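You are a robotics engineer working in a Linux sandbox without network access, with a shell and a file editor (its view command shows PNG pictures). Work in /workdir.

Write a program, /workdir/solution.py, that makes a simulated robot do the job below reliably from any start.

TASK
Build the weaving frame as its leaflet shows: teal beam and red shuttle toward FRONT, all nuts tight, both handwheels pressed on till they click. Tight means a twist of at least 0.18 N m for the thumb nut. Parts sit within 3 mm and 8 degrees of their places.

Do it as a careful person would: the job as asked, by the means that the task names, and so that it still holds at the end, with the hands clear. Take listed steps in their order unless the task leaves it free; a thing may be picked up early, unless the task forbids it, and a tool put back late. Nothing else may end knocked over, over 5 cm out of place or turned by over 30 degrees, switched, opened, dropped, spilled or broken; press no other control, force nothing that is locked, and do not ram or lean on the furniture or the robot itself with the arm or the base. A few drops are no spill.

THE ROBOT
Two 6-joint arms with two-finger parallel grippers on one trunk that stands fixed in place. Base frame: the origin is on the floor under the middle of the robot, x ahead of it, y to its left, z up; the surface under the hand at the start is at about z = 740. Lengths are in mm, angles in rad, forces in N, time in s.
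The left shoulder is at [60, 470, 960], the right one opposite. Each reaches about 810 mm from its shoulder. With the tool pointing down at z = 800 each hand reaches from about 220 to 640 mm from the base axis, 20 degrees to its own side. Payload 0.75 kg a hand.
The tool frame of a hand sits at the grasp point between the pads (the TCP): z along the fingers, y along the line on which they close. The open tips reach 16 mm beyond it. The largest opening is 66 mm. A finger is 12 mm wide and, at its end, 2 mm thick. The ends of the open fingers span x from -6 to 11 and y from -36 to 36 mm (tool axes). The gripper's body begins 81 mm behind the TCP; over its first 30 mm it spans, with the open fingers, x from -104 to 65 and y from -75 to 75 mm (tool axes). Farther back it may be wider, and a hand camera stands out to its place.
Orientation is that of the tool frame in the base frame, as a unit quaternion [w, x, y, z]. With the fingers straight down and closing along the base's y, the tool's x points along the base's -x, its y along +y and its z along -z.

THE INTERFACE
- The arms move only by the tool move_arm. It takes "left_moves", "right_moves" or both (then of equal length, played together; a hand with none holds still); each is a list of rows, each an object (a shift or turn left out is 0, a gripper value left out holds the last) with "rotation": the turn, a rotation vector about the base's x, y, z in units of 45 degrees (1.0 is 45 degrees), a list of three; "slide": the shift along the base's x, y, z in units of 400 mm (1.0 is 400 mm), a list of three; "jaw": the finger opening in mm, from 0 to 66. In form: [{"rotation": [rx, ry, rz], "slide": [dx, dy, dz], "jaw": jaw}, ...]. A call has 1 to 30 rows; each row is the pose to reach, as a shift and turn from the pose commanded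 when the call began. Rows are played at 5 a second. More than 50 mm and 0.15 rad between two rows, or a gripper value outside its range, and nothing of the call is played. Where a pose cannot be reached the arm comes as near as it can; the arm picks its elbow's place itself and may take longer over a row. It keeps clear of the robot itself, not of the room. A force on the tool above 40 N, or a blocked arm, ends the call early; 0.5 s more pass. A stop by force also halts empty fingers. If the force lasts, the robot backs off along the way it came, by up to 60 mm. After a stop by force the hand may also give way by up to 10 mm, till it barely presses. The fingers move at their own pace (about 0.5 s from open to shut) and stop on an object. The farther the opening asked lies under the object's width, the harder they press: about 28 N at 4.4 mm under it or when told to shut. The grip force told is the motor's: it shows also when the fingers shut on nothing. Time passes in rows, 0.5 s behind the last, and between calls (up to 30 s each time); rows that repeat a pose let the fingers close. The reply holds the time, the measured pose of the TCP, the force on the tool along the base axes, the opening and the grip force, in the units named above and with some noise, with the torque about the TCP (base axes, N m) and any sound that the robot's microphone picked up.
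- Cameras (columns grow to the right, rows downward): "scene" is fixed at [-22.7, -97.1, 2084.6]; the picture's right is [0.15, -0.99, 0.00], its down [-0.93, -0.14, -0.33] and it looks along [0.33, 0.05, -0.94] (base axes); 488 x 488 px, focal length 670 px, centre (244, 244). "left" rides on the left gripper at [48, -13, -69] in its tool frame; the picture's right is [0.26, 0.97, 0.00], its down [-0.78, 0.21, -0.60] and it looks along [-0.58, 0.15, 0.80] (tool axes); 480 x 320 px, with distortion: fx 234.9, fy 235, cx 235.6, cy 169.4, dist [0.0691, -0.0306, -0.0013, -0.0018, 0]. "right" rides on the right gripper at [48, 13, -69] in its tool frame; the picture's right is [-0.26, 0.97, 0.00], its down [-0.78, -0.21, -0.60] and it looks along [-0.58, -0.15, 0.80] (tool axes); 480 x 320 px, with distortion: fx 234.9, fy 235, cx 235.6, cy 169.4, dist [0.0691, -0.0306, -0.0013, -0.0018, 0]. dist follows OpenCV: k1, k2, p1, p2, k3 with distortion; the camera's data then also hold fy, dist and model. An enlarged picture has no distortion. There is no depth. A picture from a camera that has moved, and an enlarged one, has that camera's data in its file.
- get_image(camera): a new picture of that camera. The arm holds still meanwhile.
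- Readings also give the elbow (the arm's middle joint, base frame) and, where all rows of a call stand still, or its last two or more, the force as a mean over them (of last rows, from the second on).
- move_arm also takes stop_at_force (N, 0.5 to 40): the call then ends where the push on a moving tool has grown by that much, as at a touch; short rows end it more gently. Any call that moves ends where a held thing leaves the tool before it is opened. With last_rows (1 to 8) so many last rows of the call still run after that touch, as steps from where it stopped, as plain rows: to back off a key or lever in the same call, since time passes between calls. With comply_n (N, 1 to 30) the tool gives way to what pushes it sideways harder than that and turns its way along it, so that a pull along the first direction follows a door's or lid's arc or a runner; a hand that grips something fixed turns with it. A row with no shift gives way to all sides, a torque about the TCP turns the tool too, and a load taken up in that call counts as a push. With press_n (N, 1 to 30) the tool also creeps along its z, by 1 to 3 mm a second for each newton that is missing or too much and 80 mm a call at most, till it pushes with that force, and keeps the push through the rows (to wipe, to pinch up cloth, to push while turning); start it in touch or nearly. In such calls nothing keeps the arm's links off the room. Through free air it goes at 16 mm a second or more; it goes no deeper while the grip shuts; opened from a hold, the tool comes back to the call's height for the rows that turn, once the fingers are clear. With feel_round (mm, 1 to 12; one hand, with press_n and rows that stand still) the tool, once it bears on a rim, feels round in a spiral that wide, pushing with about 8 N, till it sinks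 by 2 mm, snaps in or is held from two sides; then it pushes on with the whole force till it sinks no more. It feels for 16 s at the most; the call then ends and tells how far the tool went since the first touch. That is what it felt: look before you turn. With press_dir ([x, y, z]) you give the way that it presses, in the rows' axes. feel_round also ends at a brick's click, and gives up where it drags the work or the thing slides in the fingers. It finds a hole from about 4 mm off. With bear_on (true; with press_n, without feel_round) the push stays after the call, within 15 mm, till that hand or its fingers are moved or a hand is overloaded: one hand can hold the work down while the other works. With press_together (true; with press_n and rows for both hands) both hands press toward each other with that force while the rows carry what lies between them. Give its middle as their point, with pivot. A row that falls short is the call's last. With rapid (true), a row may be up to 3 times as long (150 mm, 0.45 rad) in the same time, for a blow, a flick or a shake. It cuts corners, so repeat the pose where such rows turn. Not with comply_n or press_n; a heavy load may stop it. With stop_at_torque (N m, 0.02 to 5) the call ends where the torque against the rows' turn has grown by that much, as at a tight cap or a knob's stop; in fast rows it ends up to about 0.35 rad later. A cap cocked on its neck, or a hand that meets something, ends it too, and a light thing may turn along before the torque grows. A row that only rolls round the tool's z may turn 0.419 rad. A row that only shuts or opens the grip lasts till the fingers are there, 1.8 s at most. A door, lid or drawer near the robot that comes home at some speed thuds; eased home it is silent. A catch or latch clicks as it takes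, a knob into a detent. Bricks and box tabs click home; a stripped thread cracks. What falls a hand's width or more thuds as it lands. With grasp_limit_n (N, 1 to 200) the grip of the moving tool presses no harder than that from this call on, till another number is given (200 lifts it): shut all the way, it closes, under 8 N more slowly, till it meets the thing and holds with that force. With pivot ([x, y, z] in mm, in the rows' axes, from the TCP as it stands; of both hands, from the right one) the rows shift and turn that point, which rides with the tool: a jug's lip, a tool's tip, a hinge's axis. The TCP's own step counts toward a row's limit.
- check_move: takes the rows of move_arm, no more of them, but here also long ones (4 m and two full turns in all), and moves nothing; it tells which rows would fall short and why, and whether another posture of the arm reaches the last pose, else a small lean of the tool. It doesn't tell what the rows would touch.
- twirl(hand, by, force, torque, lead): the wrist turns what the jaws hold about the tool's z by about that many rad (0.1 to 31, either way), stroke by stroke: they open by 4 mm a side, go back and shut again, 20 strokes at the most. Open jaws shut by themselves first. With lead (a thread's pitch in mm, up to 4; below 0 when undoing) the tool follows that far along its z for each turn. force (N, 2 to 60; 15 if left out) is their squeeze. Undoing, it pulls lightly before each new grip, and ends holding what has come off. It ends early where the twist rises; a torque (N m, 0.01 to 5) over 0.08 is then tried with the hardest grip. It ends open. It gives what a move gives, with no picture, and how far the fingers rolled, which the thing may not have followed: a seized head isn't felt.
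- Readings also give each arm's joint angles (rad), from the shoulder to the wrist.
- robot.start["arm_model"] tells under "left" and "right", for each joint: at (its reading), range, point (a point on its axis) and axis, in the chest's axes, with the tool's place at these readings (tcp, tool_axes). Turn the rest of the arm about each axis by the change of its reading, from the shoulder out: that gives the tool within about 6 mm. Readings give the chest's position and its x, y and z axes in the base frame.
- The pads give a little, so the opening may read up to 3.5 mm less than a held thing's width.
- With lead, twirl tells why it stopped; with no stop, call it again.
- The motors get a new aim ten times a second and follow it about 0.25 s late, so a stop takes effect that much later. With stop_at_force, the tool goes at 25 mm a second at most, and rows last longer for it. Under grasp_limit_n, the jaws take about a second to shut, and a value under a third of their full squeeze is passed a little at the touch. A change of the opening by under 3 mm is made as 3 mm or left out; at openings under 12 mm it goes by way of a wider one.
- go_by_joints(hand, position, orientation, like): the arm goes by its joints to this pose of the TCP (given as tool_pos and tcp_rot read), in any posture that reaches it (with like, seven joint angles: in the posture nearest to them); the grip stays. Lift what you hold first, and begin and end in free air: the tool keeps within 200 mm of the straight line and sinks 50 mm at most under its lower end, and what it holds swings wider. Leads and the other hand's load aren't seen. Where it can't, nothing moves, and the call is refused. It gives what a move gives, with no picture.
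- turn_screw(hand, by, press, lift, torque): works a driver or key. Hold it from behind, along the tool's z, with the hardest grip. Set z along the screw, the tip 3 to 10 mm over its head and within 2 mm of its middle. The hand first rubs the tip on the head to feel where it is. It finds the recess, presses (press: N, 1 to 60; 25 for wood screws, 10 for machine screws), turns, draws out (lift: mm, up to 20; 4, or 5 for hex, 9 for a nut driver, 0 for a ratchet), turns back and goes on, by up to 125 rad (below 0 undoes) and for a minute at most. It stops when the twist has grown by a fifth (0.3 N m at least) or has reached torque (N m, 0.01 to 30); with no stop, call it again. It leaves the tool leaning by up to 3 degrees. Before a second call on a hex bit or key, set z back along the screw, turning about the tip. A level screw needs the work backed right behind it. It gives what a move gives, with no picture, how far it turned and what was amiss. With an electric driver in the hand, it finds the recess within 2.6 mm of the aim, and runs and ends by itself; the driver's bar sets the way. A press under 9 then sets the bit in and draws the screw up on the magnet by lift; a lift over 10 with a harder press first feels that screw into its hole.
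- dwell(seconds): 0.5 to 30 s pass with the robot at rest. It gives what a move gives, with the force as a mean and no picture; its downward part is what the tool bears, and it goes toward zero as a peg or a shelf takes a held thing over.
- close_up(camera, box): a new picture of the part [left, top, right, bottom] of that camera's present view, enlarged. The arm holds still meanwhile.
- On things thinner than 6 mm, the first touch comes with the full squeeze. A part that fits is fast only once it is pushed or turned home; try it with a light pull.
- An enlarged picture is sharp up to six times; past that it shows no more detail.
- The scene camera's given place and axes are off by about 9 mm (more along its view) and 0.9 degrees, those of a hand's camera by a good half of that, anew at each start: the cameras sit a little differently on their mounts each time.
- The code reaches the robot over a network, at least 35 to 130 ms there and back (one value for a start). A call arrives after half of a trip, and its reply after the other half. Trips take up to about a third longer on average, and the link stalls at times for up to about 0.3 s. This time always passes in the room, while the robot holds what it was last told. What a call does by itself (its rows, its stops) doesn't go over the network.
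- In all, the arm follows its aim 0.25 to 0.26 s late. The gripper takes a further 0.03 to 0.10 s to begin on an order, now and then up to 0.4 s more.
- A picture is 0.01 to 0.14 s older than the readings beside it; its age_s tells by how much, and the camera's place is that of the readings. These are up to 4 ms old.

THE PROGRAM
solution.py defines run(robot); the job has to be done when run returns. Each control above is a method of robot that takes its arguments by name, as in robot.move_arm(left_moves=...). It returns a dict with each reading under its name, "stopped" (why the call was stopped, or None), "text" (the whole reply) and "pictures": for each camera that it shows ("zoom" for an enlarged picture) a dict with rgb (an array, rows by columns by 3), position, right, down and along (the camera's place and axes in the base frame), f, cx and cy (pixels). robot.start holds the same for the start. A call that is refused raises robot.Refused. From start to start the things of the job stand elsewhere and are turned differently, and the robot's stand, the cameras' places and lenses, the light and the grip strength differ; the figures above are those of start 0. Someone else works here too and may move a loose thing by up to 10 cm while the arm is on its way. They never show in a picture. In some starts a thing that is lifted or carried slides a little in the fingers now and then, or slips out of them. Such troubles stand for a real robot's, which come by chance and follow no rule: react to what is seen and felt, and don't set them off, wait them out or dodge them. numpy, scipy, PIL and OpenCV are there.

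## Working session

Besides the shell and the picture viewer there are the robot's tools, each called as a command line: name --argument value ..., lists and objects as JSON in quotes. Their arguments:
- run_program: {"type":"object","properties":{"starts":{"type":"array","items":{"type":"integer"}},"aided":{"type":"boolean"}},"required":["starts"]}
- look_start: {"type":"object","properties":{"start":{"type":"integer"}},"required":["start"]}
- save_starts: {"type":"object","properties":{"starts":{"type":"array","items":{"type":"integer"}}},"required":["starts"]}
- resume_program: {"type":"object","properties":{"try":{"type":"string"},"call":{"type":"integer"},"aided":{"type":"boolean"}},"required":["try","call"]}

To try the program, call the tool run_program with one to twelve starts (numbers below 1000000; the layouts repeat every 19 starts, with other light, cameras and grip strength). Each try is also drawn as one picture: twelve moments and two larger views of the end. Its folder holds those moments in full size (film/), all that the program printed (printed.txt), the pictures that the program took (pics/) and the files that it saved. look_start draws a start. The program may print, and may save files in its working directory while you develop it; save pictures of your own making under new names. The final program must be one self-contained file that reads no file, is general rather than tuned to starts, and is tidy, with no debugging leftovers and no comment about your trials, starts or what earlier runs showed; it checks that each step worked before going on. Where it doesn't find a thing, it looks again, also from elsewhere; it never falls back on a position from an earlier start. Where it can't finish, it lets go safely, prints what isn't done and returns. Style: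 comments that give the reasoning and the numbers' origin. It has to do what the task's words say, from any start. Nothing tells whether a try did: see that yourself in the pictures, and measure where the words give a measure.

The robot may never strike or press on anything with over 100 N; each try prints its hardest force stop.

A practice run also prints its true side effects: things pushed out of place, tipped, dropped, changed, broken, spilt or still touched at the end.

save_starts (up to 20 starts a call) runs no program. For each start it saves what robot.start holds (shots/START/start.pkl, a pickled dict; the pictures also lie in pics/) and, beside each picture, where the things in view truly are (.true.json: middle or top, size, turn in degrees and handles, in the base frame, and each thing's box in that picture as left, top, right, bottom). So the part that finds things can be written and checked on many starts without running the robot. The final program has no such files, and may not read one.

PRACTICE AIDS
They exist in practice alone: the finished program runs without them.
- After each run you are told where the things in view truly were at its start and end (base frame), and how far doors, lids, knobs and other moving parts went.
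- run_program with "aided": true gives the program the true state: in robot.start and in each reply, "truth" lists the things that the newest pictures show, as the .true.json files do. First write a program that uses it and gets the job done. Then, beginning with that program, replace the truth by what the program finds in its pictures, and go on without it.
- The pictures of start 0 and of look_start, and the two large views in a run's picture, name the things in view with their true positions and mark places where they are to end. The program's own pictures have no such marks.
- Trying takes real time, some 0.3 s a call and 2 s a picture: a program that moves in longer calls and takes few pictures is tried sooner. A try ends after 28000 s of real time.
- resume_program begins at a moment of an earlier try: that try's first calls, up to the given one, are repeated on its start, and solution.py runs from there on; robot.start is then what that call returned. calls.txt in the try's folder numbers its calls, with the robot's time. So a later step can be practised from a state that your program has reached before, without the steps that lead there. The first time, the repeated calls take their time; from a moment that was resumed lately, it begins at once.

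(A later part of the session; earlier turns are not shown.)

```bash
cd /workdir; cat src/c_kinematics.py src/h_arm.py
```

```text
# ======================================================================================
# The arms' geometry, from robot.start["arm_model"] and the cameras' data.
# ======================================================================================

SHOULDER = np.array([60.0, 470.0, 960.0])  # the left one; the right is its mirror image
UPPER_ARM, FOREARM, HAND = np.array([60.0, 0.0, 300.0]), 300.0, 199.8
LOWEST = np.array([-3.054, -1.815, 0.035, -3.054, -1.83, -3.054])
HIGHEST = np.array([3.054, 1.2217, 3.107, 3.054, 2.2, 3.054])
CAMERA_AT = np.array([47.8, -13.0, -69.3])  # left camera in its tool frame
CAMERA_AXES = np.array([[0.2563, 0.9666, 0], [-0.7753, 0.2055, -0.5972], [-0.5772, 0.153, 0.8021]])


def hinge(axis, angles):
    """Turns about the y (1) or z (2) axis, one matrix for each angle."""
    a, b = (axis + 1) % 3, (axis + 2) % 3
    T = np.tile(np.eye(4), np.shape(angles) + (1, 1))
    T[..., a, a] = T[..., b, b] = np.cos(angles)
    T[..., b, a], T[..., a, b] = np.sin(angles), -np.sin(angles)
    return T


def links(side, q):
    """Shoulder, elbow, wrist and tool poses in the robot's frame; side is 1 for left."""
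    shoulder = pose(SHOULDER * (1, side, 1)) @ hinge(2, -side * q[..., 0]) @ hinge(1, q[..., 1])
    elbow = shoulder @ pose(UPPER_ARM) @ hinge(1, q[..., 2])
    wrist = elbow @ shift(z=FOREARM) @ hinge(2, -side * q[..., 3]) @ hinge(1, q[..., 4])
    return shoulder, elbow, wrist, wrist @ hinge(2, -side * q[..., 5]) @ shift(z=HAND)


def joints_for(side, T):
    """Joint angles, elbow up, for tool poses in the robot's frame. A pose that is too far
    away gives a nearly straight arm."""
    w = T[..., :3, 3] - T[..., :3, 2] * HAND - SHOULDER * (1, side, 1)
    heading, out = np.arctan2(w[..., 1], w[..., 0]), np.hypot(w[..., 0], w[..., 1])
    upper, crank = np.linalg.norm(UPPER_ARM), np.arctan2(UPPER_ARM[0], UPPER_ARM[2])
    cosine = ((w ** 2).sum(-1) - upper ** 2 - FOREARM ** 2) / (2 * upper * FOREARM)
    bend = np.arccos(np.clip(cosine, -1, 0.99))
    lift = (np.arctan2(out, w[..., 2]) - crank
            - np.arctan2(FOREARM * np.sin(bend), upper + FOREARM * np.cos(bend)))
    M = hinge(1, -lift - bend - crank) @ hinge(2, -heading) @ T
    return np.stack([-side * heading, lift, bend + crank,
                     -side * np.arctan2(M[..., 1, 2], M[..., 0, 2]),
                     np.arccos(np.clip(M[..., 2, 2], -1, 1)),
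                     -side * np.arctan2(M[..., 2, 1], -M[..., 2, 0])], -1)


def nominal_mount(side):
    axes = CAMERA_AXES * (1, side, 1) * np.array([[side], [1], [1]])
    return pose(CAMERA_AT * (1, side, 1), Rotation.from_matrix(axes.T).as_matrix())


class Calibration:
    """Where an arm's tool truly is, in the mat's frame, for given joint readings.

    Unknown are a zero error for each joint, the sag of three joints under the arm's
    weight, the robot's place by the mat and the camera's seat on the gripper. They are
    fitted anew to all camera poses that have been measured on the mat's grid."""

    SPREAD = np.r_[[0.04] * 6, [0.01] * 3, 30, 30, 4, 0.004, 0.004, 0.04, [0.4] * 3, [0.004] * 3]

    def __init__(self, side, stand, mount):
        self.side, self.first_stand, self.first_mount = side, stand, mount
        self.values = np.zeros(len(self.SPREAD))
        self.doubt = np.diag(self.SPREAD ** 2)
        self.readings, self.poses, self.weights = [], [], []

    def stand(self, values=None):
        values = self.values if values is None else values
        return nudge(self.first_stand, values[9:15])

    def mount(self, values=None):
        values = self.values if values is None else values
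        return nudge(self.first_mount, values[15:])

    def error(self, q, values=None):
        values = self.values if values is None else values
        upper = np.sin(q[..., 1] + 0.2)
        fore = np.sin(q[..., 1] + q[..., 2])
        hand = np.sin(q[..., 1] + q[..., 2] + q[..., 4])
        error = np.zeros(q.shape) + values[:6]
        error[..., 1] += values[6] * (upper + fore / 2 - 1.2)
        error[..., 2] += values[7] * (fore + hand / 4 - 1.0)
        error[..., 4] += values[8] * hand
        return error

    def tool(self, q, values=None):
        return self.stand(values) @ links(self.side, q + self.error(q, values))[3]

    def camera(self, q, values=None):
        return self.tool(q, values) @ self.mount(values)

    def joints(self, T):
        """The readings at which the tool truly has these poses."""
        true = joints_for(self.side, inverse(self.stand()) @ T)
        return true - self.error(true - self.error(true))

    def slopes(self, q):
        camera = self.camera(q)
        return np.stack([gap(camera, self.camera(q, self.values + step)) / 1e-5
                         for step in np.eye(len(self.values)) * 1e-5], -1)

    def camera_doubt(self, q):
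        slopes = self.slopes(q)
        return slopes @ self.doubt @ slopes.T + MODEL_DOUBT

    def learn(self, q, camera, doubt):
        self.readings.append(q)
        self.poses.append(camera)
        self.weights.append(np.linalg.inv(doubt + MODEL_DOUBT))
        q, poses, weights = (np.array(v) for v in (self.readings, self.poses, self.weights))
        for round_ in range(3):
            miss, slopes = gap(self.camera(q), poses), self.slopes(q)
            # After the first round, poses that disagree with the rest lose their say.
            odd = np.einsum("ni,nij,nj->n", miss, weights, miss) * (round_ > 0)
            weighted = (weights / (1 + odd / 40)[:, None, None]) @ slopes
            information = np.einsum("nia,nib->ab", weighted, slopes) + np.diag(self.SPREAD ** -2)
            push = np.einsum("nia,ni->a", weighted, miss) - self.values / self.SPREAD ** 2
            self.doubt = np.linalg.inv(information)
            self.values = self.values + self.doubt @ push


# What the fitted model leaves over: 0.3 mm and 0.1 degrees.
MODEL_DOUBT = np.diag([0.3 ** 2] * 3 + [0.0015 ** 2] * 3)

# ======================================================================================
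# Moving an arm. Paths are lists of joint readings, one for each row of move_arm.
# ======================================================================================

# Limits with room for slack and zero errors; they also keep elbow and wrist from going
# straight, where the controller loses its way.
SAFE_LOW = np.array([-1.5, -1.5, 0.45, -2.0, 0.35, -2.98])
SAFE_HIGH = np.array([2.2, 1.19, 2.9, 2.0, 2.1, 2.98])
# The controller keeps the hand 29 mm off the edge (x, z) of the arms' plate, by check_move.
PLATE_EDGE, PLATE_MARGIN = np.array([152.0, 831.0]), 31.0
HAND_CORNERS = np.r_[BODY.corners, list(itertools.product((-2, 8), both(35), [FINGER_TIP]))]
# N m for each rad that a joint's aim leads, from the forces read with the hand held fast.
STIFFNESS = np.array([83.0, 240.0, 245.0, 50.0, 100.0, 30.0])
RUB = 4.0  # N; the frame slides at 9
WIDEST = 66.0
WHOLE_PICTURE = [0, 0, 480, 320]
# In some postures an arm is a millimetre or two off its calibration.
POSTURE_DOUBT = np.diag([0.8 ** 2] * 3 + [0.002 ** 2] * 3)


def slack(q):
    """A joint sags under the arm's weight and sticks till its aim is well ahead. The lead
    (aim less reading) at the middle of that band and the band's half width, as measured
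    by reversing each joint in many postures."""
    return (np.array([0, -12 - 13 * q[1], -9.5, 8 * q[3], 0, 0]) / 1000,
            np.array([4.3, 9.5 + 6.5 * q[1], 8.5, 3, 2.4, 6]) / 1000)


class Trouble(Exception):
    """A step did not come out as it should. A thing or a place may be named that is in doubt."""

    def __init__(self, message, suspect=None, place=None):
        super().__init__(message)
        self.suspect, self.place = suspect, place


class Arm:
    def __init__(self, robot, name, stand):
        self.robot, self.name = robot, name
        self.side = 1 if name == "left" else -1
        self.model = Calibration(self.side, stand, nominal_mount(self.side))
        self.other = self.load = self.tint = None
        self.heard = []
        self.bias = pose()  # what the last picture added to the calibration, for moves near by
        self.read(robot.start)
        self.aim = self.q + slack(self.q)[0]  # the robot does not tell it, so it is reckoned

    def read(self, reply):
        # The robot lists a dummy third joint. Its angles come in steps of 1.5 mrad; the
        # tool's place comes in steps of 0.1 mm, and refines them.
        q = np.delete(np.array(reply[self.name + "_joint angles"], float), 2)
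        rotation = Rotation.from_quat(np.roll(reply[self.name + "_tcp_rot"], -1)).as_matrix()
        T = links(self.side, q)[3]
        slopes = gap(T, links(self.side, q + 1e-5 * np.eye(6))[3]) / 1e-5
        weighted = slopes / np.repeat([0.05, 0.0006], 3) ** 2
        self.q = q + np.linalg.solve(weighted @ slopes.T + np.eye(6) / 0.0005 ** 2,
                                     weighted @ gap(T, pose(reply[self.name + "_tool_pos"], rotation)))
        self.opening = reply[self.name + "_width"]
        self.force, self.torque = (self.model.stand()[:3, :3] @ reply[self.name + key]
                                   for key in ("_ft_force", "_wrist_torque"))

    def sense(self):
        """After a stop, the robot has moved its aim. The force and the torque that it reads
        come from the motors, and so tell how far each aim leads."""
        self.aim = self.q + slack(self.q)[0] - self.leads(np.zeros(3), self.force, self.torque)

    def slopes(self, point):
        """How a point of the tool frame shifts, and the tool turns, with each joint."""
        tools = self.bias @ self.model.tool(np.r_[[self.q], self.q + 1e-5 * np.eye(6)]) @ pose(point)
        return gap(tools[0], tools[1:]).T / 1e-5

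    def leads(self, point, force, torque=np.zeros(3)):
        """The joints are springs: how far their aims have to lead, so that a point of the tool
        frame pushes with that force, and in no other direction."""
        slopes = self.slopes(point)
        return (force @ slopes[:3] / 1000 + torque @ slopes[3:]) / STIFFNESS

    @property
    def tool(self):
        return self.bias @ self.model.tool(self.q)

    @property
    def shoulder(self):
        return carry(self.model.stand(), SHOULDER * (1, self.side, 1))

    def spare(self, q):
        """How far these readings stay inside the arm's limits, in rad. Toward the plate that
        carries the arms, 150 mm count as one."""
        _, elbow, wrist, tool = links(self.side, q)
        forearm = carry(self.model.stand(), np.linspace(elbow[..., :3, 3], wrist[..., :3, 3], 6))
        fouls = ((forearm[..., 0] > CUPBOARD[0] - 20) & (forearm[..., 1] < CUPBOARD[1] + 20)).any(0)
        hand = HAND_CORNERS @ tool[..., [0, 2], :3].swapaxes(-1, -2) + tool[..., None, [0, 2], 3]
        off_plate = np.linalg.norm((hand - PLATE_EDGE).clip(0), axis=-1).min(-1) - PLATE_MARGIN
        return np.minimum(np.minimum(q - SAFE_LOW, SAFE_HIGH - q).min(-1), off_plate / 150) - 9 * fouls

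    def reaches(self, poses):
        return self.spare(self.model.joints(poses))

    def outline(self):
        """Points on the hand and its load, in the tool frame."""
        parts = [BODY_SKIN, finger_points(self.opening)]
        if self.load is not None:
            parts.append(carry(self.load.T, SKINS[self.load.name]))
        return np.concatenate(parts)

    def off_other(self, poses, points):
        """How near these points of the tool frame come to the other hand, at each pose."""
        T = inverse(self.other.tool) @ poses
        moved = points[::3] @ T[:, :3, :3].swapaxes(1, 2) + T[:, None, :3, 3]
        beyond = [np.maximum(solid.corners.min(0) - moved, moved - solid.corners.max(0)).clip(0)
                  for solid in BODY.solids + fingers_shape(self.other.opening).solids]
        return np.linalg.norm(beyond, axis=-1).min((0, 2))

    def off_other_arm(self, q):
        """How near the middle lines of the two forearms and wrists come, at these readings."""
        def spine(arm, q):
            _, elbow, wrist, tool = (T[..., :3, 3] for T in links(arm.side, q))
            return np.r_[np.linspace(elbow, wrist, 5), np.linspace(wrist, tool, 5)[1:3]]

        return np.linalg.norm(spine(self, q)[:, :, None] - spine(self.other, self.other.q), axis=3).min((0, 2))

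    def riders(self, tool):
        riders = [(Thing("fingers", fingers_shape(self.opening)), tool)]
        return riders + ([] if self.load is None else [(self.load, tool @ self.load.T)])

    def rows(self, aims, jaw=None):
        steps = gap(links(self.side, self.aim)[3], links(self.side, np.array(aims))[3])
        self.aim = aims[-1]
        grip = {} if jaw is None else {"jaw": float(np.clip(jaw, 0, WIDEST))}
        return [{"slide": list(step[:3] / 400), "rotation": list(step[3:] / (np.pi / 4)), **grip}
                for step in steps]

    def listen(self, reply):
        for line in reply["text"].splitlines():
            if line.startswith("heard"):
                self.heard += re.findall("snap|click|pop", line)
        return reply

    def note(self, reply):
        """Takes in a reply's readings for both arms."""
        for arm in (self, self.other):
            arm.read(reply)
        return self.listen(reply)

    def play(self, aims, jaw=None, others=(), **options):
        """Runs through these aims, in as many calls as it takes, unless a call is stopped.
        The other arm's aims, if there are any, are played together with them."""
        arms = {self: aims, self.other: others} if len(others) else {self: aims}
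        for first in range(0, len(aims), 30):
            before = {arm: arm.aim for arm in arms}
            rows = {arm.name + "_moves": arm.rows(some[first:first + 30], jaw) for arm, some in arms.items()}
            try:
                reply = self.note(self.robot.move_arm(**rows, **options))
            except self.robot.Refused as refusal:
                for arm in arms:
                    arm.aim = before[arm]
                raise Trouble(f"a move was refused: {refusal}") from None
            if reply["stopped"] or "out of reach" in reply["text"]:
                for arm in arms:
                    arm.sense()
            if reply["stopped"]:
                break
        return reply

    def aims(self, path, edge=None):
        """Aims for a path: each joint is led to the edge of its band, the way it is going.
        Also returns the edges at the end."""
        middle, half = slack(self.q)
        edge = (self.aim - self.q - middle) / half if edge is None else edge
        edge, last, aims = np.clip(edge, -1, 1), self.q, []
        for q in path:
            edge, last = np.clip(edge + (q - last) / 0.003, -1, 1), q
            middle, half = slack(q)
            aims.append(q + middle + edge * half)
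        return aims, edge

    def follow(self, path, jaw=None):
        """Runs a path through free air."""
        (aims, edge), start = self.aims(path), self.q
        # An arm that has been pushed away may stand more than a row's length off its aim.
        aims[:1] = np.linspace(self.aim, aims[0], 2 + int(np.abs(aims[0] - self.aim).max() / 0.07))[1:]
        reply = self.play(aims, jaw)
        # Near full stretch, the controller falls behind its rows.
        if not reply["stopped"] and size_of(gap(*links(self.side, np.array([self.q, path[-1]]))[3]))[0] > 5:
            log('   lagging', gap(self.tool, self.bias @ self.model.tool(path[-1])) * [1, 1, 1, 1e3, 1e3, 1e3], self.q)  #DEV
            reply = self.play([self.aim] * 5)
        if not reply["stopped"] and np.linalg.norm(self.force * (1, 1, 2)) < 16:
            # A joint that has come along freely is at its band's edge; that corrects the reckoning.
            middle, half = slack(self.q)
            self.aim = np.where(np.abs(self.q - start) > 0.006, self.q + middle + edge * half, self.aim)
        log('   follow', self.name, len(path), gap(self.tool, self.bias @ self.model.tool(path[-1])) * [1, 1, 1, 1e3, 1e3, 1e3], self.force)  #DEV
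        return reply

    def paced(self, knots, pace):
        """A path through joint knots, eased at both ends. pace: mm a row at the most; a turn
        of 0.1 rad counts as 36 mm, which keeps rows within 50 mm and 0.15 rad."""
        knots = np.array([self.q] + list(knots))
        fine = np.concatenate([np.linspace(a, b, 2 + int(np.abs(b - a).max() / 0.03))[1:]
                               for a, b in zip(knots, knots[1:])])
        fine = np.r_[[self.q], fine]
        tools = links(self.side, fine)[3]
        steps = gap(tools[:-1], tools[1:])
        lengths = np.maximum(np.linalg.norm(steps[:, :3], axis=1),
                             360 * np.linalg.norm(steps[:, 3:], axis=1)) + 1e-9
        way = np.r_[0, np.cumsum(lengths)]
        count = int(np.ceil(way[-1] / pace)) + 2 * (way[-1] > 12)
        speeds = np.minimum(np.minimum(np.arange(count) + 1, count - np.arange(count)) / 2.5, 1)
        marks = np.cumsum(speeds) / speeds.sum() * way[-1]
        return np.stack([np.interp(marks, way, column) for column in fine.T], 1)

    def straight(self, *poses):
        """Joint knots along straight lines through these tool poses."""
        knots = []
        for start, end in zip((self.tool,) + poses, poses):
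            step = gap(start, end)
            shares = np.linspace(0, 1, 2 + int(max(size_of(step)) / 8))[1:]
            knots += [nudge(start, step * share) for share in shares]
        return self.model.joints(inverse(self.bias) @ np.array(knots))

    def line(self, *poses, pace=20.0):
        return self.follow(self.paced(self.straight(*poses), pace))

    def jog(self, change, rows=1):
        """Adds to the aim of each joint."""
        return self.play(np.linspace(self.aim, self.aim + change, rows + 1)[1:])

    @property
    def rolled(self):
        """The hand's turn about its own axis, clockwise as seen from behind."""
        return -self.side * self.q[5]

    def roll(self, by):
        return self.jog(-self.side * by * np.eye(6)[5], int(abs(by) / 0.4) + 1)

    def ease(self):
        """Takes the aim back to where the arm is, so that it stops pushing."""
        change = self.q + slack(self.q)[0] - self.aim
        return self.jog(change, 3 + int(np.abs(change).max() / 0.04))

    def home_in(self, T, within=2.5, tries=4):
        """Corrects the pose till the readings put the tool that near. Returns the miss."""
        for _ in range(tries):
            far, turned = size_of(gap(self.tool, T))
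            if far < within and turned < within / 2:
                break
            self.line(T)
        return size_of(gap(self.tool, T))[0]

    def fine(self, point, steps):
        """Joint changes that shift a point of the tool frame, and turn the tool about the
        upright, by steps of (x, y, z, turn). Waist and elbow stick within 3 to 4 mm, so they
        are left alone: the shoulder sets the height, and the light wrist does the rest."""
        free = np.eye(6)[[1, 3, 4, 5]]
        return steps @ np.linalg.inv(self.slopes(point)[[0, 1, 2, 5]] @ free.T).T @ free

    def steer(self, T, point, rise=False):
        """One fine step that brings a point of the tool frame, and the tool's turn about the
        upright, to where they are at pose T."""
        miss = gap(self.tool @ pose(point), T @ pose(point))[[0, 1, 2, 5]]
        log('   steer', gap(self.tool @ pose(point), T @ pose(point)) * [1, 1, 1, 1e3, 1e3, 1e3], 1e3 * (self.aim - self.q), self.force)  #DEV
        miss[2] = miss[2] if rise else min(miss[2], 0)
        change = self.fine(point, miss * (0.7, 0.7, 0.8, 0.7))  # the wrist creeps on a little
        # To reverse, the shoulder's aim has to cross its whole band first.
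        middle, half = slack(self.q)
        lead, way = (self.aim - self.q - middle)[1], -np.sign(miss[2])
        if lead * way < 0 and abs(miss[2]) > 0.1:
            change[1] += 0.8 * way * half[1] - lead
        return self.jog(change)

    def feel_in(self, point, way, wag=0.0, calls=3):
        """The load stands on the rim of its hole or slot. Pushes it lightly that way and rubs a
        point of the tool frame round in a spiral, its turns 0.7 mm apart, till it sinks. With
        wag, it also turns to and fro by so many rad for each mm. Returns whether it sank."""
        start, spot, (middle, half) = self.q, carry(self.tool, point), slack(self.q)
        across = unit(np.cross(way, (1, 1, 1)))
        across = np.array([across, np.cross(way, across)])
        for turns in np.linspace(0, 6, 73)[1:].reshape(3, -1, 1)[:calls]:
            angles, radii = 2 * np.pi * turns, 0.7 * turns
            steps = np.c_[radii * np.c_[np.cos(angles), np.sin(angles)] @ across,
                          wag * radii * np.sin(0.63 * angles)]
            onward = np.c_[-np.sin(angles), np.cos(angles)] @ across
            edges = np.clip(self.fine(point, np.c_[radii * onward + 0.6 * way, 0 * radii]) / 0.0006, -1, 1)
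            # The soft arm would only bend, were it not led on against the load's friction.
            forces = RUB * (way + 0.25 * np.minimum(radii, 1) * onward)
            self.play(start + self.fine(point, steps) + middle + edges * half + self.leads(point, forces))
            sunk = (carry(self.tool, point) - spot) @ way > 2.5
            log('  rubbed', radii[-1], carry(self.tool, point) - spot, steps[-1], self.force)  #DEV
            if sunk:
                break
        self.ease()
        return sunk

    def grip(self, opening):
        return self.play([self.aim], jaw=opening)

    def shoot(self, box=WHOLE_PICTURE):
        """An enlarged picture has no distortion, so even the whole view is taken as one."""
        return self.listen(self.robot.close_up(camera=self.name, box=list(box)))["pictures"]["zoom"]

    def look(self, picture=None):
        """A view from where the hand is, placed by the mat's grid where it shows. Every
        such view also improves the arm's calibration."""
        picture = self.shoot() if picture is None else picture
        # The camera's given pose is finer than the joint readings, which are rounded.
        self.q = joints_for(self.side, camera_pose(picture) @ inverse(nominal_mount(self.side)))
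        view = View(picture, self.model.camera(self.q), self.tint)
        self.tint, expected = view.tint, view.T
        spread = self.model.camera_doubt(self.q)
        doubt = None
        if np.trace(spread[3:, 3:]) < 0.012 ** 2:
            doubt = trace_grid(view, 25 * spread)
        if doubt is None and np.trace(spread[3:, 3:]) > 0.006 ** 2:
            view.T = guess_from_grid(view)
            doubt = trace_grid(view, np.diag([10.0 ** 2] * 3 + [0.05 ** 2] * 3))
            if doubt is not None and not self.model.poses:
                count_squares(view)
        miss = gap(expected, view.T)
        view.placed = doubt is not None and miss @ np.linalg.solve(spread + doubt, miss) < 120
        if view.placed:
            self.model.learn(self.q, view.T, doubt)
            expected = self.model.camera(self.q)
            share = POSTURE_DOUBT @ np.linalg.inv(POSTURE_DOUBT + doubt)
            self.bias = nudge(expected, share @ gap(expected, view.T)) @ inverse(expected)
        view.T = self.bias @ self.model.camera(self.q)
        view.riders = self.riders(self.tool) + self.other.riders(self.other.tool)
        view.riders.append((Thing("body", BODY), self.other.tool))
        log('look', self.name, view.placed, np.round(miss * [1, 1, 1, 1e3, 1e3, 1e3], 1), doubt is not None and round(float(miss @ np.linalg.solve(spread + doubt, miss))), view=view)  #DEV
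        return view
```

```bash
cd /workdir; cat src/d_edges.py src/e_locate.py
```

```text
# ======================================================================================
# Measuring in pictures: the edges that the shapes predict are looked for across
# themselves, and poses are shifted until both agree. Poses are in the mat's frame.
# ======================================================================================

UNKNOWN = -1
LOG_FLOOR = 12.0  # keeps the grain of dark pixels out of their logarithm


def chroma(rgb):
    """Two colour coordinates that shading leaves nearly unchanged."""
    v = np.log(rgb + LOG_FLOOR)
    return v @ np.array([[1, -1.5], [0, 3], [-1, -1.5]], v.dtype)


CHROMAS = chroma(PALETTE)
# How far a material's chroma may stray; the last entry is for an unknown background.
TONE_SPREAD = np.array([{"hole": 0.5, "mirror": 0.5, "brass": 0.25, "red": 0.35, "teal": 0.3,
                         "label": 0.25}.get(m, 0.16) for m in MATERIALS] + [9.0])
BRIGHTNESS = np.log(PALETTE.mean(1) + LOG_FLOOR)
TELLTALES = [MATERIALS.index(m) for m in ("hole", "label", "tongue")]


def bluish(rgb):
    """The mat is the only blue thing about."""
    v = cv2.GaussianBlur(rgb, (0, 0), 0.8) + 4
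    return (v[..., 2] > 1.12 * v[..., 0]) & (v[..., 2] > 1.04 * v[..., 1]) & (v[..., 2] > 30)


class View:
    """An undistorted picture, the camera's pose, and what rode with the robot then."""

    def __init__(self, picture, T, tint=None):
        raw = picture["rgb"].astype(np.float32)
        self.f, self.T = picture["f"], T
        self.centre = np.array([picture["cx"], picture["cy"]]) - 0.5
        self.size = np.array(raw.shape[1::-1])
        self.blue = bluish(raw)
        self.tint = np.ones(3) if tint is None else tint
        if self.blue.mean() > 0.04:
            gain = PALETTE[0] / np.median(raw[self.blue], 0)
            self.tint = gain / gain.mean()
        self.rgb = raw * self.tint.astype(np.float32)
        self.riders = []  # the hands and their loads at that moment, as (thing, pose)

    def project(self, points):
        c = (points - self.T[:3, 3]) @ self.T[:3, :3]
        return c[..., :2] / np.maximum(c[..., 2:], 1.0) * self.f + self.centre

    def depth(self, points):
        return (points - self.T[:3, 3]) @ self.T[:3, 2]

    def rays(self, pixels):
        """Rays whose length counts depth along the camera's axis."""
        return np.c_[(pixels - self.centre) / self.f, np.ones(len(pixels))] @ self.T[:3, :3].T

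    def holds(self, pixels, margin):
        return ((pixels >= margin) & (pixels <= self.size - 1 - margin)).all(-1)

    def colours(self, pixels, image=None):
        grid = pixels.reshape(len(pixels), -1, 2).astype(np.float32)
        image = self.rgb if image is None else image
        values = cv2.remap(image, grid, None, cv2.INTER_LINEAR, None, cv2.BORDER_REPLICATE)
        return values.reshape(pixels.shape[:-1] + image.shape[2:])

    def stage(self, things):
        """All that this picture may show, as (thing, pose) pairs."""
        taken = [thing for thing, _ in self.riders]
        return self.riders + [(t, t.T) for t in things if t.holder is None and t not in taken]


def cast(stage, origin, rays):
    """What each ray meets first: depth, place in the stage, material and surface normal."""
    depth = np.full(len(rays), 1e5)
    which, material = np.full((2, len(rays)), UNKNOWN)
    normal = np.zeros((len(rays), 3))
    ways = unit(rays)

    def meets(towards, radius, subset):
        far = np.linalg.norm(towards)
        return far <= radius or ways[subset] @ towards > np.sqrt(far ** 2 - radius ** 2)

    everyone = np.arange(len(rays))
    for k, (thing, T) in enumerate(stage):
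        shape = thing.shape
        near = everyone[meets(carry(T, shape.middle) - origin, shape.radius, everyone)].ravel()
        if not len(near):
            continue
        start = (origin - T[:3, 3]) @ T[:3, :3]
        for solid, centre, radius in zip(shape.solids, carry(T, shape.centres), shape.radii):
            chosen = near[meets(centre - origin, radius, near)].ravel()
            if not len(chosen):
                continue
            slope = rays[chosen] @ (T[:3, :3] @ solid.normals.T)
            slope[slope == 0] = 1e-12
            cross = (solid.offsets - solid.normals @ start) / slope
            entries = np.where(slope < 0, cross, -1e9)
            entry = entries.max(1)
            leave = np.where(slope > 0, cross, 1e9).min(1)
            hit = (entry > 1) & (entry < leave) & (entry < depth[chosen])
            rows = chosen[hit]
            depth[rows], which[rows], material[rows] = entry[hit], k, solid.material
            normal[rows] = solid.normals[entries[hit].argmax(1)] @ T[:3, :3].T
    return depth, which, material, normal


def outline(view, shape, T, spacing):
    """Points on the creases and silhouettes that face the camera, with the direction
    across each in the picture, and the edge that each lies on."""
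    sight = (view.T[:3, 3] - T[:3, 3]) @ T[:3, :3] - shape.ends.mean(1)
    facing = (np.einsum("eki,ei->ek", shape.sides, sight) > 0).sum(1)
    edges = np.flatnonzero((facing == 1) | ((facing == 2) & ~shape.round))
    ends = carry(T, shape.ends[edges])
    ahead = view.depth(ends).min(1) > 5
    edges, ends = edges[ahead], ends[ahead]
    along = np.diff(view.project(ends), axis=1)[:, 0]
    # Marks are spread evenly over all edges in a row, so that short facets get their share.
    bounds = np.r_[0, np.cumsum(np.minimum(np.linalg.norm(along, axis=1), 600))]
    marks = np.arange(spacing / 2, bounds[-1], spacing)
    k = np.searchsorted(bounds, marks) - 1
    share = ((marks - bounds[k]) / (bounds[k + 1] - bounds[k]))[:, None]
    points = ends[k, 0] * (1 - share) + ends[k, 1] * share
    return points, unit(along[k])[:, ::-1] * (1, -1), edges[k]


class Marks:
    """Points on lines of known shape, each with the places across its line where the
    picture shows such a line (found, in px) and how much they look like it (likeness)."""

    STEP = 0.5  # px between the samples of a profile

    def _peaks(self, signal, span):
        """Keeps the signal's maxima that lie within the span, to a fraction of a step."""
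        places = (np.arange(signal.shape[1]) - signal.shape[1] // 2) * self.STEP
        before, after = np.roll(signal, 1, 1), np.roll(signal, -1, 1)
        peak = (signal >= before) & (signal > after) & (np.abs(places) < span[:, None])
        peak[:, [0, -1]] = False
        bend = np.minimum(before - 2 * signal + after, -1e-6)
        self.found = places + np.clip((before - after) / bend / 2, -0.5, 0.5) * self.STEP
        self.likeness = self.likeness * peak

    def pull(self):
        """Pixels that each point moves across its edge per mm of shift in the room."""
        view = self.view
        lean = ((view.project(self.points) - view.centre) * self.across).sum(1) / view.f
        return (np.c_[self.across, -lean] * self.scale[:, None]) @ view.T[:3, :3].T

    def jacobian(self, pivot):
        pull = self.pull()
        return np.c_[pull, np.cross(self.points - pivot, pull)]

    def nearest(self, predicted, blur):
        """For each point the best edge near its predicted offset: offset and weight."""
        weight = self.likeness / (1 + ((self.found - predicted[:, None]) / blur) ** 2) ** 2
        best = weight.argmax(1)[:, None]
        return (np.take_along_axis(v, best, 1)[:, 0] for v in (self.found, weight))


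class Edges(Marks):
    """The visible edge points of one thing in one view, and how well each place across
    them looks like the expected edge."""

    def __init__(self, view, stage, thing, reach, spacing=4.0):
        own = [t for t, _ in stage].index(thing)
        self.view, self.T = view, stage[own][1]
        points, across, edge = outline(view, thing.shape, self.T, spacing)
        pixels = view.project(points)
        inside = view.holds(pixels, 4)
        points, across, pixels, edge = (v[inside] for v in (points, across, pixels, edge))
        depth, n = view.depth(points), len(points)
        # One ray tells whether the edge is hidden, and one to either side what it divides.
        rays = view.rays(np.r_[pixels - 1.5 * across, pixels + 1.5 * across, pixels])
        met, which, material, normal = cast(stage, view.T[:3, 3], rays)
        spots, normal = (rays * met[:, None]).reshape(3, n, 3), normal.reshape(3, n, 3)[:2]
        hidden = met[2 * n:] < depth - 0.6
        met, which, material = (v.reshape(3, n)[:2] for v in (met, which, material))
        crowded = ((which != own) & (met < depth - 3 - 8 * depth / view.f)).any(0)
        bent = (normal[0] * normal[1]).sum(1) < 0.7
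        stepped = np.abs(((spots[1] - spots[0]) * normal).sum(2)).min(0) > 1.5
        keep = (~hidden & ~crowded & (which == own).any(0)
                & ((material[0] != material[1]) | bent | stepped))
        self.points, self.across, self.edge = points[keep], across[keep], edge[keep]
        self.material, self.up = material[:, keep], normal[:, keep, 2]
        self.count = len(self.points)
        if self.count:
            self.scale = view.f / depth[keep]  # px per mm
            self._profile(pixels[keep], reach)

    def _profile(self, pixels, reach):
        """reach: how far to look, in mm."""
        span = np.clip(reach * self.scale, 2.5, 24)
        half = int(span.max() / self.STEP) + 1
        line = np.arange(-half - 5, half + 6) * self.STEP
        middle = pixels[:, None] + self.across[:, None] * line[None, :, None]
        along = (self.across[:, ::-1] * (1, -1))[:, None]
        rgb = sum(self.view.colours(middle + along * s) for s in (-1, 0, 1)) / 3
        slope = np.linalg.norm(rgb[:, 7:-3] - rgb[:, 3:-7], axis=2)
        level = (rgb[:, 7:-3] + rgb[:, 3:-7]).mean(2) / 2
        strength = slope / (level + 30)
        tone = chroma(rgb)
        change = np.linalg.norm(np.diff(CHROMAS[self.material], axis=0)[0], axis=1)
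        misfit = 0
        for material, found in zip(self.material, (tone[:, :-10], tone[:, 10:])):
            # Sheen and deep shade make a colour paler.
            pure = CHROMAS[material][:, None]
            share = np.clip((found * pure).sum(2) / (pure ** 2).sum(2), 0.6, 1.1)
            off = np.linalg.norm(found - share[..., None] * pure, axis=2)
            misfit = misfit + (off / (TONE_SPREAD[material] + 0.12 * change)[:, None]) ** 2
        # Light falls from above, so an upward face is brighter than an upright one. Where the
        # colours differ, they tell more than the brightness does, which shade may reverse.
        bright = BRIGHTNESS[self.material] + 0.5 * np.clip(self.up, 0, 1)
        rise = np.where((self.material == UNKNOWN).any(0), 0, bright[1] - bright[0])
        found_rise = np.log((rgb[:, 9:-1].mean(2) + LOG_FLOOR) / (rgb[:, 1:-9].mean(2) + LOG_FLOOR))
        wrong_way = np.maximum(-found_rise * np.sign(rise)[:, None], 0)
        misfit = misfit + (wrong_way * (np.abs(rise) / (1 + (change / 0.5) ** 2))[:, None] / 0.06) ** 2
        self.likeness = strength ** 2 / (strength ** 2 + 0.15 ** 2) / (1 + misfit / 4) ** 2
        self._peaks(slope, span)
        # Edges between like surfaces often fail to show, and count less.
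        self.expect = np.clip(change / 0.6 + np.abs(rise), 0.15, 1.0)
        self.expect[(self.material == MATERIALS.index("mirror")).any(0)] *= 0.6


def settle(rows, prior_step, prior_doubt, reach, step=None):
    """The step that brings marks onto what the pictures show, and its covariance.
    rows: (marks, jacobian) pairs. Far edges are let go as the estimate firms up."""
    prior = np.linalg.inv(prior_doubt)
    step = np.zeros(len(prior)) if step is None else step
    for share in (0.5, 0.35, 0.25, 0.15, 0.1):
        information, push = prior.copy(), prior @ prior_step
        for marks, slopes in rows:
            blur = np.maximum(share * reach * marks.scale, 0.6)
            found, weight = marks.nearest(slopes @ step, blur[:, None])
            # Neighbouring points share their errors, so each counts as 0.7 px and 0.3 mm.
            weight = weight * marks.expect / (0.7 ** 2 + (0.3 * marks.scale) ** 2)
            information += (slopes.T * weight) @ slopes
            push += slopes.T @ (weight * found)
        step = np.linalg.solve(information, push)
    return step, np.linalg.inv(information)


def agreement(rows, step):
    """About the share of the expected edges that the pictures show; less where only few
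    are expected. Holes, the label and a cap's tongue tell which way round a part lies, and
    count extra."""
    seen, expected = np.zeros((2, 1 + len(TELLTALES)))
    for marks, slopes in rows:
        _, weight = marks.nearest(slopes @ step, np.maximum(0.6 * marks.scale, 1.3)[:, None])
        counts = marks.expect * np.array([np.ones(marks.count)] + [
            (marks.material == material).any(0) for material in TELLTALES])
        seen += counts @ np.minimum(weight / 0.4, 1)
        expected += counts.sum(1)
    extra = (seen[1:] - expected[1:] / 2) / (expected[1:] + 3)
    return seen[0] / (expected[0] + 5) + 0.25 * extra.sum()


def sweep(rows, steps, blur):
    """Tries all these steps and returns the one that lays most marks on likely edges."""
    score = np.zeros(len(steps))
    for marks, slopes in rows:
        some = np.arange(0, marks.count, 1 + marks.count // 150)
        width = max(blur * np.median(marks.scale) / marks.STEP, 1.5)
        spread = cv2.dilate(marks.likeness[some].astype(np.float32), np.ones((1, int(width) | 1)))
        spread = np.pad(cv2.GaussianBlur(spread, (4 * int(width) + 1, 1), width / 2), ((0, 0), (1, 1)))
        places = np.rint(slopes[some] @ steps.T / marks.STEP).astype(int) + spread.shape[1] // 2
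        hits = np.take_along_axis(spread, np.clip(places, 0, spread.shape[1] - 1), 1)
        score += marks.expect[some] @ hits * marks.count / len(some)
    return steps[score.argmax()]


def fit(group, views, things, spread, reaches, poses=None, search=None, start=None):
    """Shifts and turns a group of things, as one, onto their edges in the views.

    start, spread: the first thing's pose beforehand and its covariance. poses: where to begin.
    search: steps to try out first. Returns the new poses, their covariance and the agreement."""
    poses = [thing.world for thing in group] if poses is None else poses
    start = poses[0] if start is None else start
    others = [[(t, T) for t, T in view.stage(things) if t not in group] for view in views]
    for round_, reach in enumerate(reaches):
        rows = []
        for view, rest in zip(views, others):
            stage = rest + list(zip(group, poses))
            for thing in group:
                edges = Edges(view, stage, thing, reach, 3.0 if reach < 3 else 5.0)
                if edges.count:
                    rows.append((edges, edges.jacobian(poses[0][:3, 3])))
        step = None
        if search is not None and round_ == 0:
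            step, reach = sweep(rows, search, 1.5), 3.0
        step, doubt = settle(rows, gap(poses[0], start), spread, reach, step)
        motion = nudge(poses[0], step) @ inverse(poses[0])
        poses = [motion @ T for T in poses]
    return poses, doubt, agreement(rows, step)

# ======================================================================================
# Where the cameras are. The mat's printed grid (10 mm, every fifth line bold) gives a hand
# camera's true pose; the fingers in its picture give its seat on the gripper.
# ======================================================================================

def camera_pose(picture):
    axes = np.array([picture["right"], picture["down"], picture["along"]], float).T
    return pose(picture["position"], Rotation.from_matrix(axes).as_matrix())


def from_above(view, z, low, high, cell, image):
    """The image as it would lie on the level z: rows count x and columns y."""
    x, y = (np.arange(a, b, cell) for a, b in zip(low, high))
    points = np.stack(np.broadcast_arrays(x[:, None], y[None, :], z), -1)
    pixels = view.project(points)
    return view.colours(pixels, image), view.holds(pixels, 1) & (view.depth(points) > 1)


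def on_level(view, pixels, z):
    rays = view.rays(pixels)
    return view.T[:3, 3] + rays * (z - view.T[2, 3]) / np.minimum(rays[:, 2:], -1e-3)


def find_mat(picture, height):
    """The mat's rough pose in the robot's frame: the rectangle that holds most blue."""
    view = View(picture, camera_pose(picture))
    cell, low, high = 5.0, np.array([50.0, -750.0]), np.array([950.0, 750.0])
    blue, _ = from_above(view, height, low, high, cell, view.blue.astype(np.float32))
    grid = np.stack(np.meshgrid(*[np.arange(-90, 91) * cell] * 2, indexing="ij"), -1)
    best = (0, None)
    for yaw in np.arange(-40, 41, 2) * DEG:
        beyond = (np.abs(grid @ turn(EZ * yaw)[:2, :2]) - MAT_HALF).max(-1)
        kernel = np.where(beyond < 0, 1 + beyond.clip(-30) / 100, -1.0 * (beyond < 30))
        score = cv2.filter2D(blue, -1, kernel.astype(np.float32), borderType=cv2.BORDER_CONSTANT)
        x, y = low + np.array(np.unravel_index(score.argmax(), score.shape)) * cell
        best = max(best, (score.max(), flat(x, y, height, yaw)), key=lambda pair: pair[0])
    return best[1] if best[0] * cell ** 2 > 0.08 * 4 * MAT_HALF.prod() else None


def open_mat(view):
    """Pixels well inside the bare mat, its pale lines included."""
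    closed = cv2.morphologyEx(view.blue.astype(np.uint8), cv2.MORPH_CLOSE, np.ones((3, 3)))
    return cv2.erode(closed, np.ones((7, 7))) > 0


def paleness(view, blur):
    return cv2.GaussianBlur(np.log(view.rgb[..., :2].sum(2) + 10), (0, 0), blur)


class GridLines(Marks):
    """The middles of the grid's cell sides that a view shows."""

    def __init__(self, view, reach):
        x, y = np.meshgrid(*[np.arange(-half, half + 1, 10.0) for half in GRID_HALF])
        nodes = np.c_[x.ravel(), y.ravel(), 0 * x.ravel()]
        along = np.repeat([EX, EY], len(nodes), 0)
        points = np.r_[nodes, nodes] + 5 * along
        pixels = view.project(points)
        keep = ((points[:, :2] <= GRID_HALF).all(1) & (view.depth(points) > 20)
                & view.holds(pixels, 4))
        keep[keep] = open_mat(view)[tuple(pixels[keep, ::-1].T.astype(int))]
        points, along, pixels = points[keep], along[keep], pixels[keep]
        tangent = view.project(points + along) - pixels
        across = unit(tangent)[:, ::-1] * (1, -1)
        apart = np.abs(((view.project(points + along[:, [1, 0, 2]]) - pixels) * across).sum(1))
        keep = apart > 0.45  # lines under 4.5 px apart run together
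        self.view, self.points, self.across = view, points[keep], across[keep]
        self.count = len(self.points)
        if not self.count:
            return
        self.scale, self.expect = view.f / view.depth(self.points), np.ones(self.count)
        line = np.arange(-20, 21)[None, :, None] * self.STEP
        middle = pixels[keep, None] + self.across[:, None] * line
        pale = paleness(view, 0.6)
        profile = np.mean([view.colours(middle + tangent[keep, None] * s, pale)
                           for s in np.linspace(-3.6, 3.6, 7)], 0)
        ridge = profile[:, 4:-4] - (profile[:, :-8] + profile[:, 8:]) / 2
        self.likeness = np.clip(ridge / 0.04, 0, 1)
        self._peaks(ridge, np.maximum(min(reach, 4.5) * apart[keep], 1.2))
        self.axis, self.weight = along[keep, 0].astype(int), ridge[:, 14:19].max(1).clip(0, 0.3)

    def slip(self):
        """The shift in whole cells that puts the boldest lines where the mat has them."""
        shift = np.zeros(3)
        for k in (0, 1):
            mine = self.axis == k
            fifth = np.rint((GRID_HALF[k] - self.points[mine, k]) / 10).astype(int) % 5
            counts = np.bincount(fifth, None, 5)
            boldness = np.bincount(fifth, self.weight[mine], 5) / np.maximum(counts, 1)
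            if counts.min() >= 4 and boldness.max() > 1.25 * boldness[0]:
                shift[k] = 10 * ((boldness.argmax() + 2) % 5 - 2)
        return shift


def trace_grid(view, spread):
    """Moves the view's camera onto the grid. Returns the pose's covariance if enough of
    the grid is seen and agrees, else None."""
    start = view.T
    for reach in (4.0, 2.5, 1.5):
        lines = GridLines(view, reach)
        if lines.count < 25:
            break
        slopes = -lines.jacobian(view.T[:3, 3])
        step, doubt = settle([(lines, slopes)], gap(view.T, start), spread, reach)
        view.T = nudge(view.T, step)
    else:
        found, weight = lines.nearest(slopes @ step, 2.0)
        clear = weight > 0.2
        miss = np.abs(found - slopes @ step) / lines.scale
        if clear.mean() > 0.6 and np.median(miss[clear]) < 0.3:
            view.T = pose(lines.slip()) @ view.T
            return doubt
    view.T = start
    return None


def guess_from_grid(view):
    """A camera pose from the grid alone, for a start that is up to 8 degrees and 25 mm
    off in height: the turn from where the two families of lines meet, the height and the
    place from their spacing and phase, up to whole bold squares."""
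    pale, inside = paleness(view, 1.0), open_mat(view)
    if inside.mean() < 0.03:
        return view.T
    xx, yy, xy = (cv2.Sobel(pale, -1, a, b) for a, b in ((2, 0), (0, 2), (1, 1)))
    ridge = np.hypot((xx - yy) / 2, xy) - (xx + yy) / 2
    a, b, c = (cv2.GaussianBlur(v * inside, (0, 0), 2.5)
               for v in (xx * xx + xy * xy, xy * (xx + yy), yy * yy + xy * xy))
    chosen = inside & (ridge > np.percentile(ridge[inside], 75))
    pixels = np.argwhere(chosen)[:, ::-1]
    angle = np.arctan2(2 * b, a - c)[chosen] / 2
    rays = view.rays(pixels)
    planes = np.cross(rays, view.rays(pixels + np.c_[-np.sin(angle), np.cos(angle)]))
    steep = unit(rays)[:, 2] < -0.4
    runs_along = (np.abs(planes[:, 1]) < np.abs(planes[:, 0])).astype(int)[steep]
    rays, weight = rays[steep], np.minimum(ridge[chosen], np.percentile(ridge[chosen], 92))[steep]
    ways = [line_direction(rays[runs_along == k], weight[runs_along == k], k) for k in (0, 1)]
    righting = Rotation.from_matrix([ways[0], ways[1], np.cross(*ways)]).as_matrix()
    rays = rays @ righting.T
    slants = [(rays[:, k] / -rays[:, 2])[runs_along != k] for k in (0, 1)]
    weights = [weight[runs_along != k] for k in (0, 1)]
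    heights = view.T[2, 3] + np.arange(-30, 30, 0.25)
    waves = [np.exp(0.2j * np.pi * heights[:, None] * s) @ w for s, w in zip(slants, weights)]
    best = np.argmax(np.abs(waves[0]) + np.abs(waves[1]))
    T = pose((0, 0, heights[best]), righting @ view.T[:3, :3])
    for k in (0, 1):
        phase = np.angle(waves[k][best]) * 5 / np.pi
        line = (heights[best] * slants[k] - phase) / 10
        on = np.abs(line - np.rint(line)) < 0.25
        fifth = np.rint(line[on]).astype(int) % 5
        boldness = np.bincount(fifth, weights[k][on] ** 2, 5) / (np.bincount(fifth, None, 5) + 1)
        place = GRID_HALF[k] - phase - 10 * boldness.argmax()
        T[k, 3] = place + 50 * np.rint((view.T[k, 3] - place) / 50)
    return T


def line_direction(rays, weight, axis):
    """The direction near that axis about which the rays bunch into the fewest planes."""
    ahead, aside, down = rays[:, axis], rays[:, 1 - axis], -rays[:, 2]
    best = np.zeros(2)
    for span, step, width in ((0.15, 0.01, 0.006), (0.012, 0.002, 0.003)):
        trials, bins = np.arange(-span, span + 1e-9, step), int(3.2 / width)
        sharpness = []
        for swing in best[0] + trials:
            angle = np.arctan2(aside - swing * ahead, down - (best[1] + trials)[:, None] * ahead)
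            slot = ((angle + 1.6) / width).astype(int) + bins * np.arange(len(trials))[:, None]
            counts = np.bincount(slot.ravel(), np.tile(weight, len(trials)), bins * len(trials))
            counts = counts.reshape(len(trials), bins)
            spikes = cv2.GaussianBlur(counts, (3, 1), 0) - cv2.blur(counts, (int(0.06 / width) | 1, 1))
            sharpness.append((spikes ** 2).sum(1))
        best = best + trials[list(np.unravel_index(np.argmax(sharpness), (len(trials),) * 2))]
    return unit(np.eye(3)[axis] + best[0] * np.eye(3)[1 - axis] - best[1] * EZ)


def count_squares(view):
    """Shifts the camera by whole bold squares till the mat ends where its blue does."""
    rim = np.array([(s * MAT_HALF[0], t * MAT_HALF[1], 0) for s, t in itertools.product(
        np.linspace(-1, 1, 41), repeat=2) if max(abs(s), abs(t)) == 1])
    outward = np.trunc(rim / np.r_[MAT_HALF, 1])
    blue = view.blue.astype(np.float32)
    spots = on_level(view, np.argwhere(open_mat(view))[::20, ::-1], 0.0)

    def merit(move):
        inner, outer = (view.project(rim + s * outward - move) for s in (-6, 6))
        seen = view.holds(inner, 1) & view.holds(outer, 1)
        ends = view.colours(inner, blue) * (1 - view.colours(outer, blue))
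        spilt = (np.abs(spots + move)[:, :2] > MAT_HALF + 6).any(1).mean()
        return ends @ seen - 300 * spilt - np.linalg.norm(move) / 25

    moves = np.array(list(itertools.product(range(-100, 101, 50), range(-100, 101, 50), [0])))
    view.T = pose(max(moves, key=merit)) @ view.T


def find_mount(side, shots):
    """The camera's pose in the tool frame, from pictures of the empty fingers at several
    openings, and how well their outlines agree. shots: (picture, opening) pairs."""
    nominal = nominal_mount(side)
    views = [View(picture, nominal) for picture, _ in shots]
    hands = [Thing("fingers", fingers_shape(opening), pose()) for _, opening in shots]

    def rows_for(reach):
        rows = []
        for view, hand in zip(views, hands):
            edges = Edges(view, [(hand, hand.T)], hand, reach)
            # Only the outlines of the fingers' straight ends are known exactly.
            edges.expect = 1.0 * ((edges.points[:, 2] > -20) & (edges.material == UNKNOWN).any(0))
            rows.append((edges, -edges.jacobian(view.T[:3, 3])))
        return rows

    # The fingers are the darkest thing in view: try all seats for the strongest contrast.
    moves = np.array(list(itertools.product(np.arange(-16, 17, 1.6), repeat=3)))
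    contrast = np.zeros(len(moves))
    for view, (edges, _) in zip(views, rows_for(1.0)):
        some = np.flatnonzero(edges.expect)[::3]
        outward = edges.across[some] * np.where(edges.material[1, some] == UNKNOWN, 1, -1)[:, None]
        pixels = view.project(edges.points[some] - moves[:, None])
        light = np.log(cv2.GaussianBlur(view.rgb.max(2), (0, 0), 1.5) + LOG_FLOOR)
        rise = view.colours(pixels + 4 * outward, light) - view.colours(pixels - 4 * outward, light)
        contrast += np.clip(rise, -0.6, 0.6).sum(1)
    mount = pose(moves[contrast.argmax()]) @ nominal
    spread = np.diag([6.0 ** 2] * 3 + [0.015 ** 2] * 3)
    for reach in (2.5, 1.5, 0.8, 0.8):
        for view in views:
            view.T = mount
        rows = rows_for(reach)
        step, _ = settle(rows, gap(mount, nominal), spread, reach)
        mount = nudge(mount, step)
    return mount, agreement(rows, step)
```

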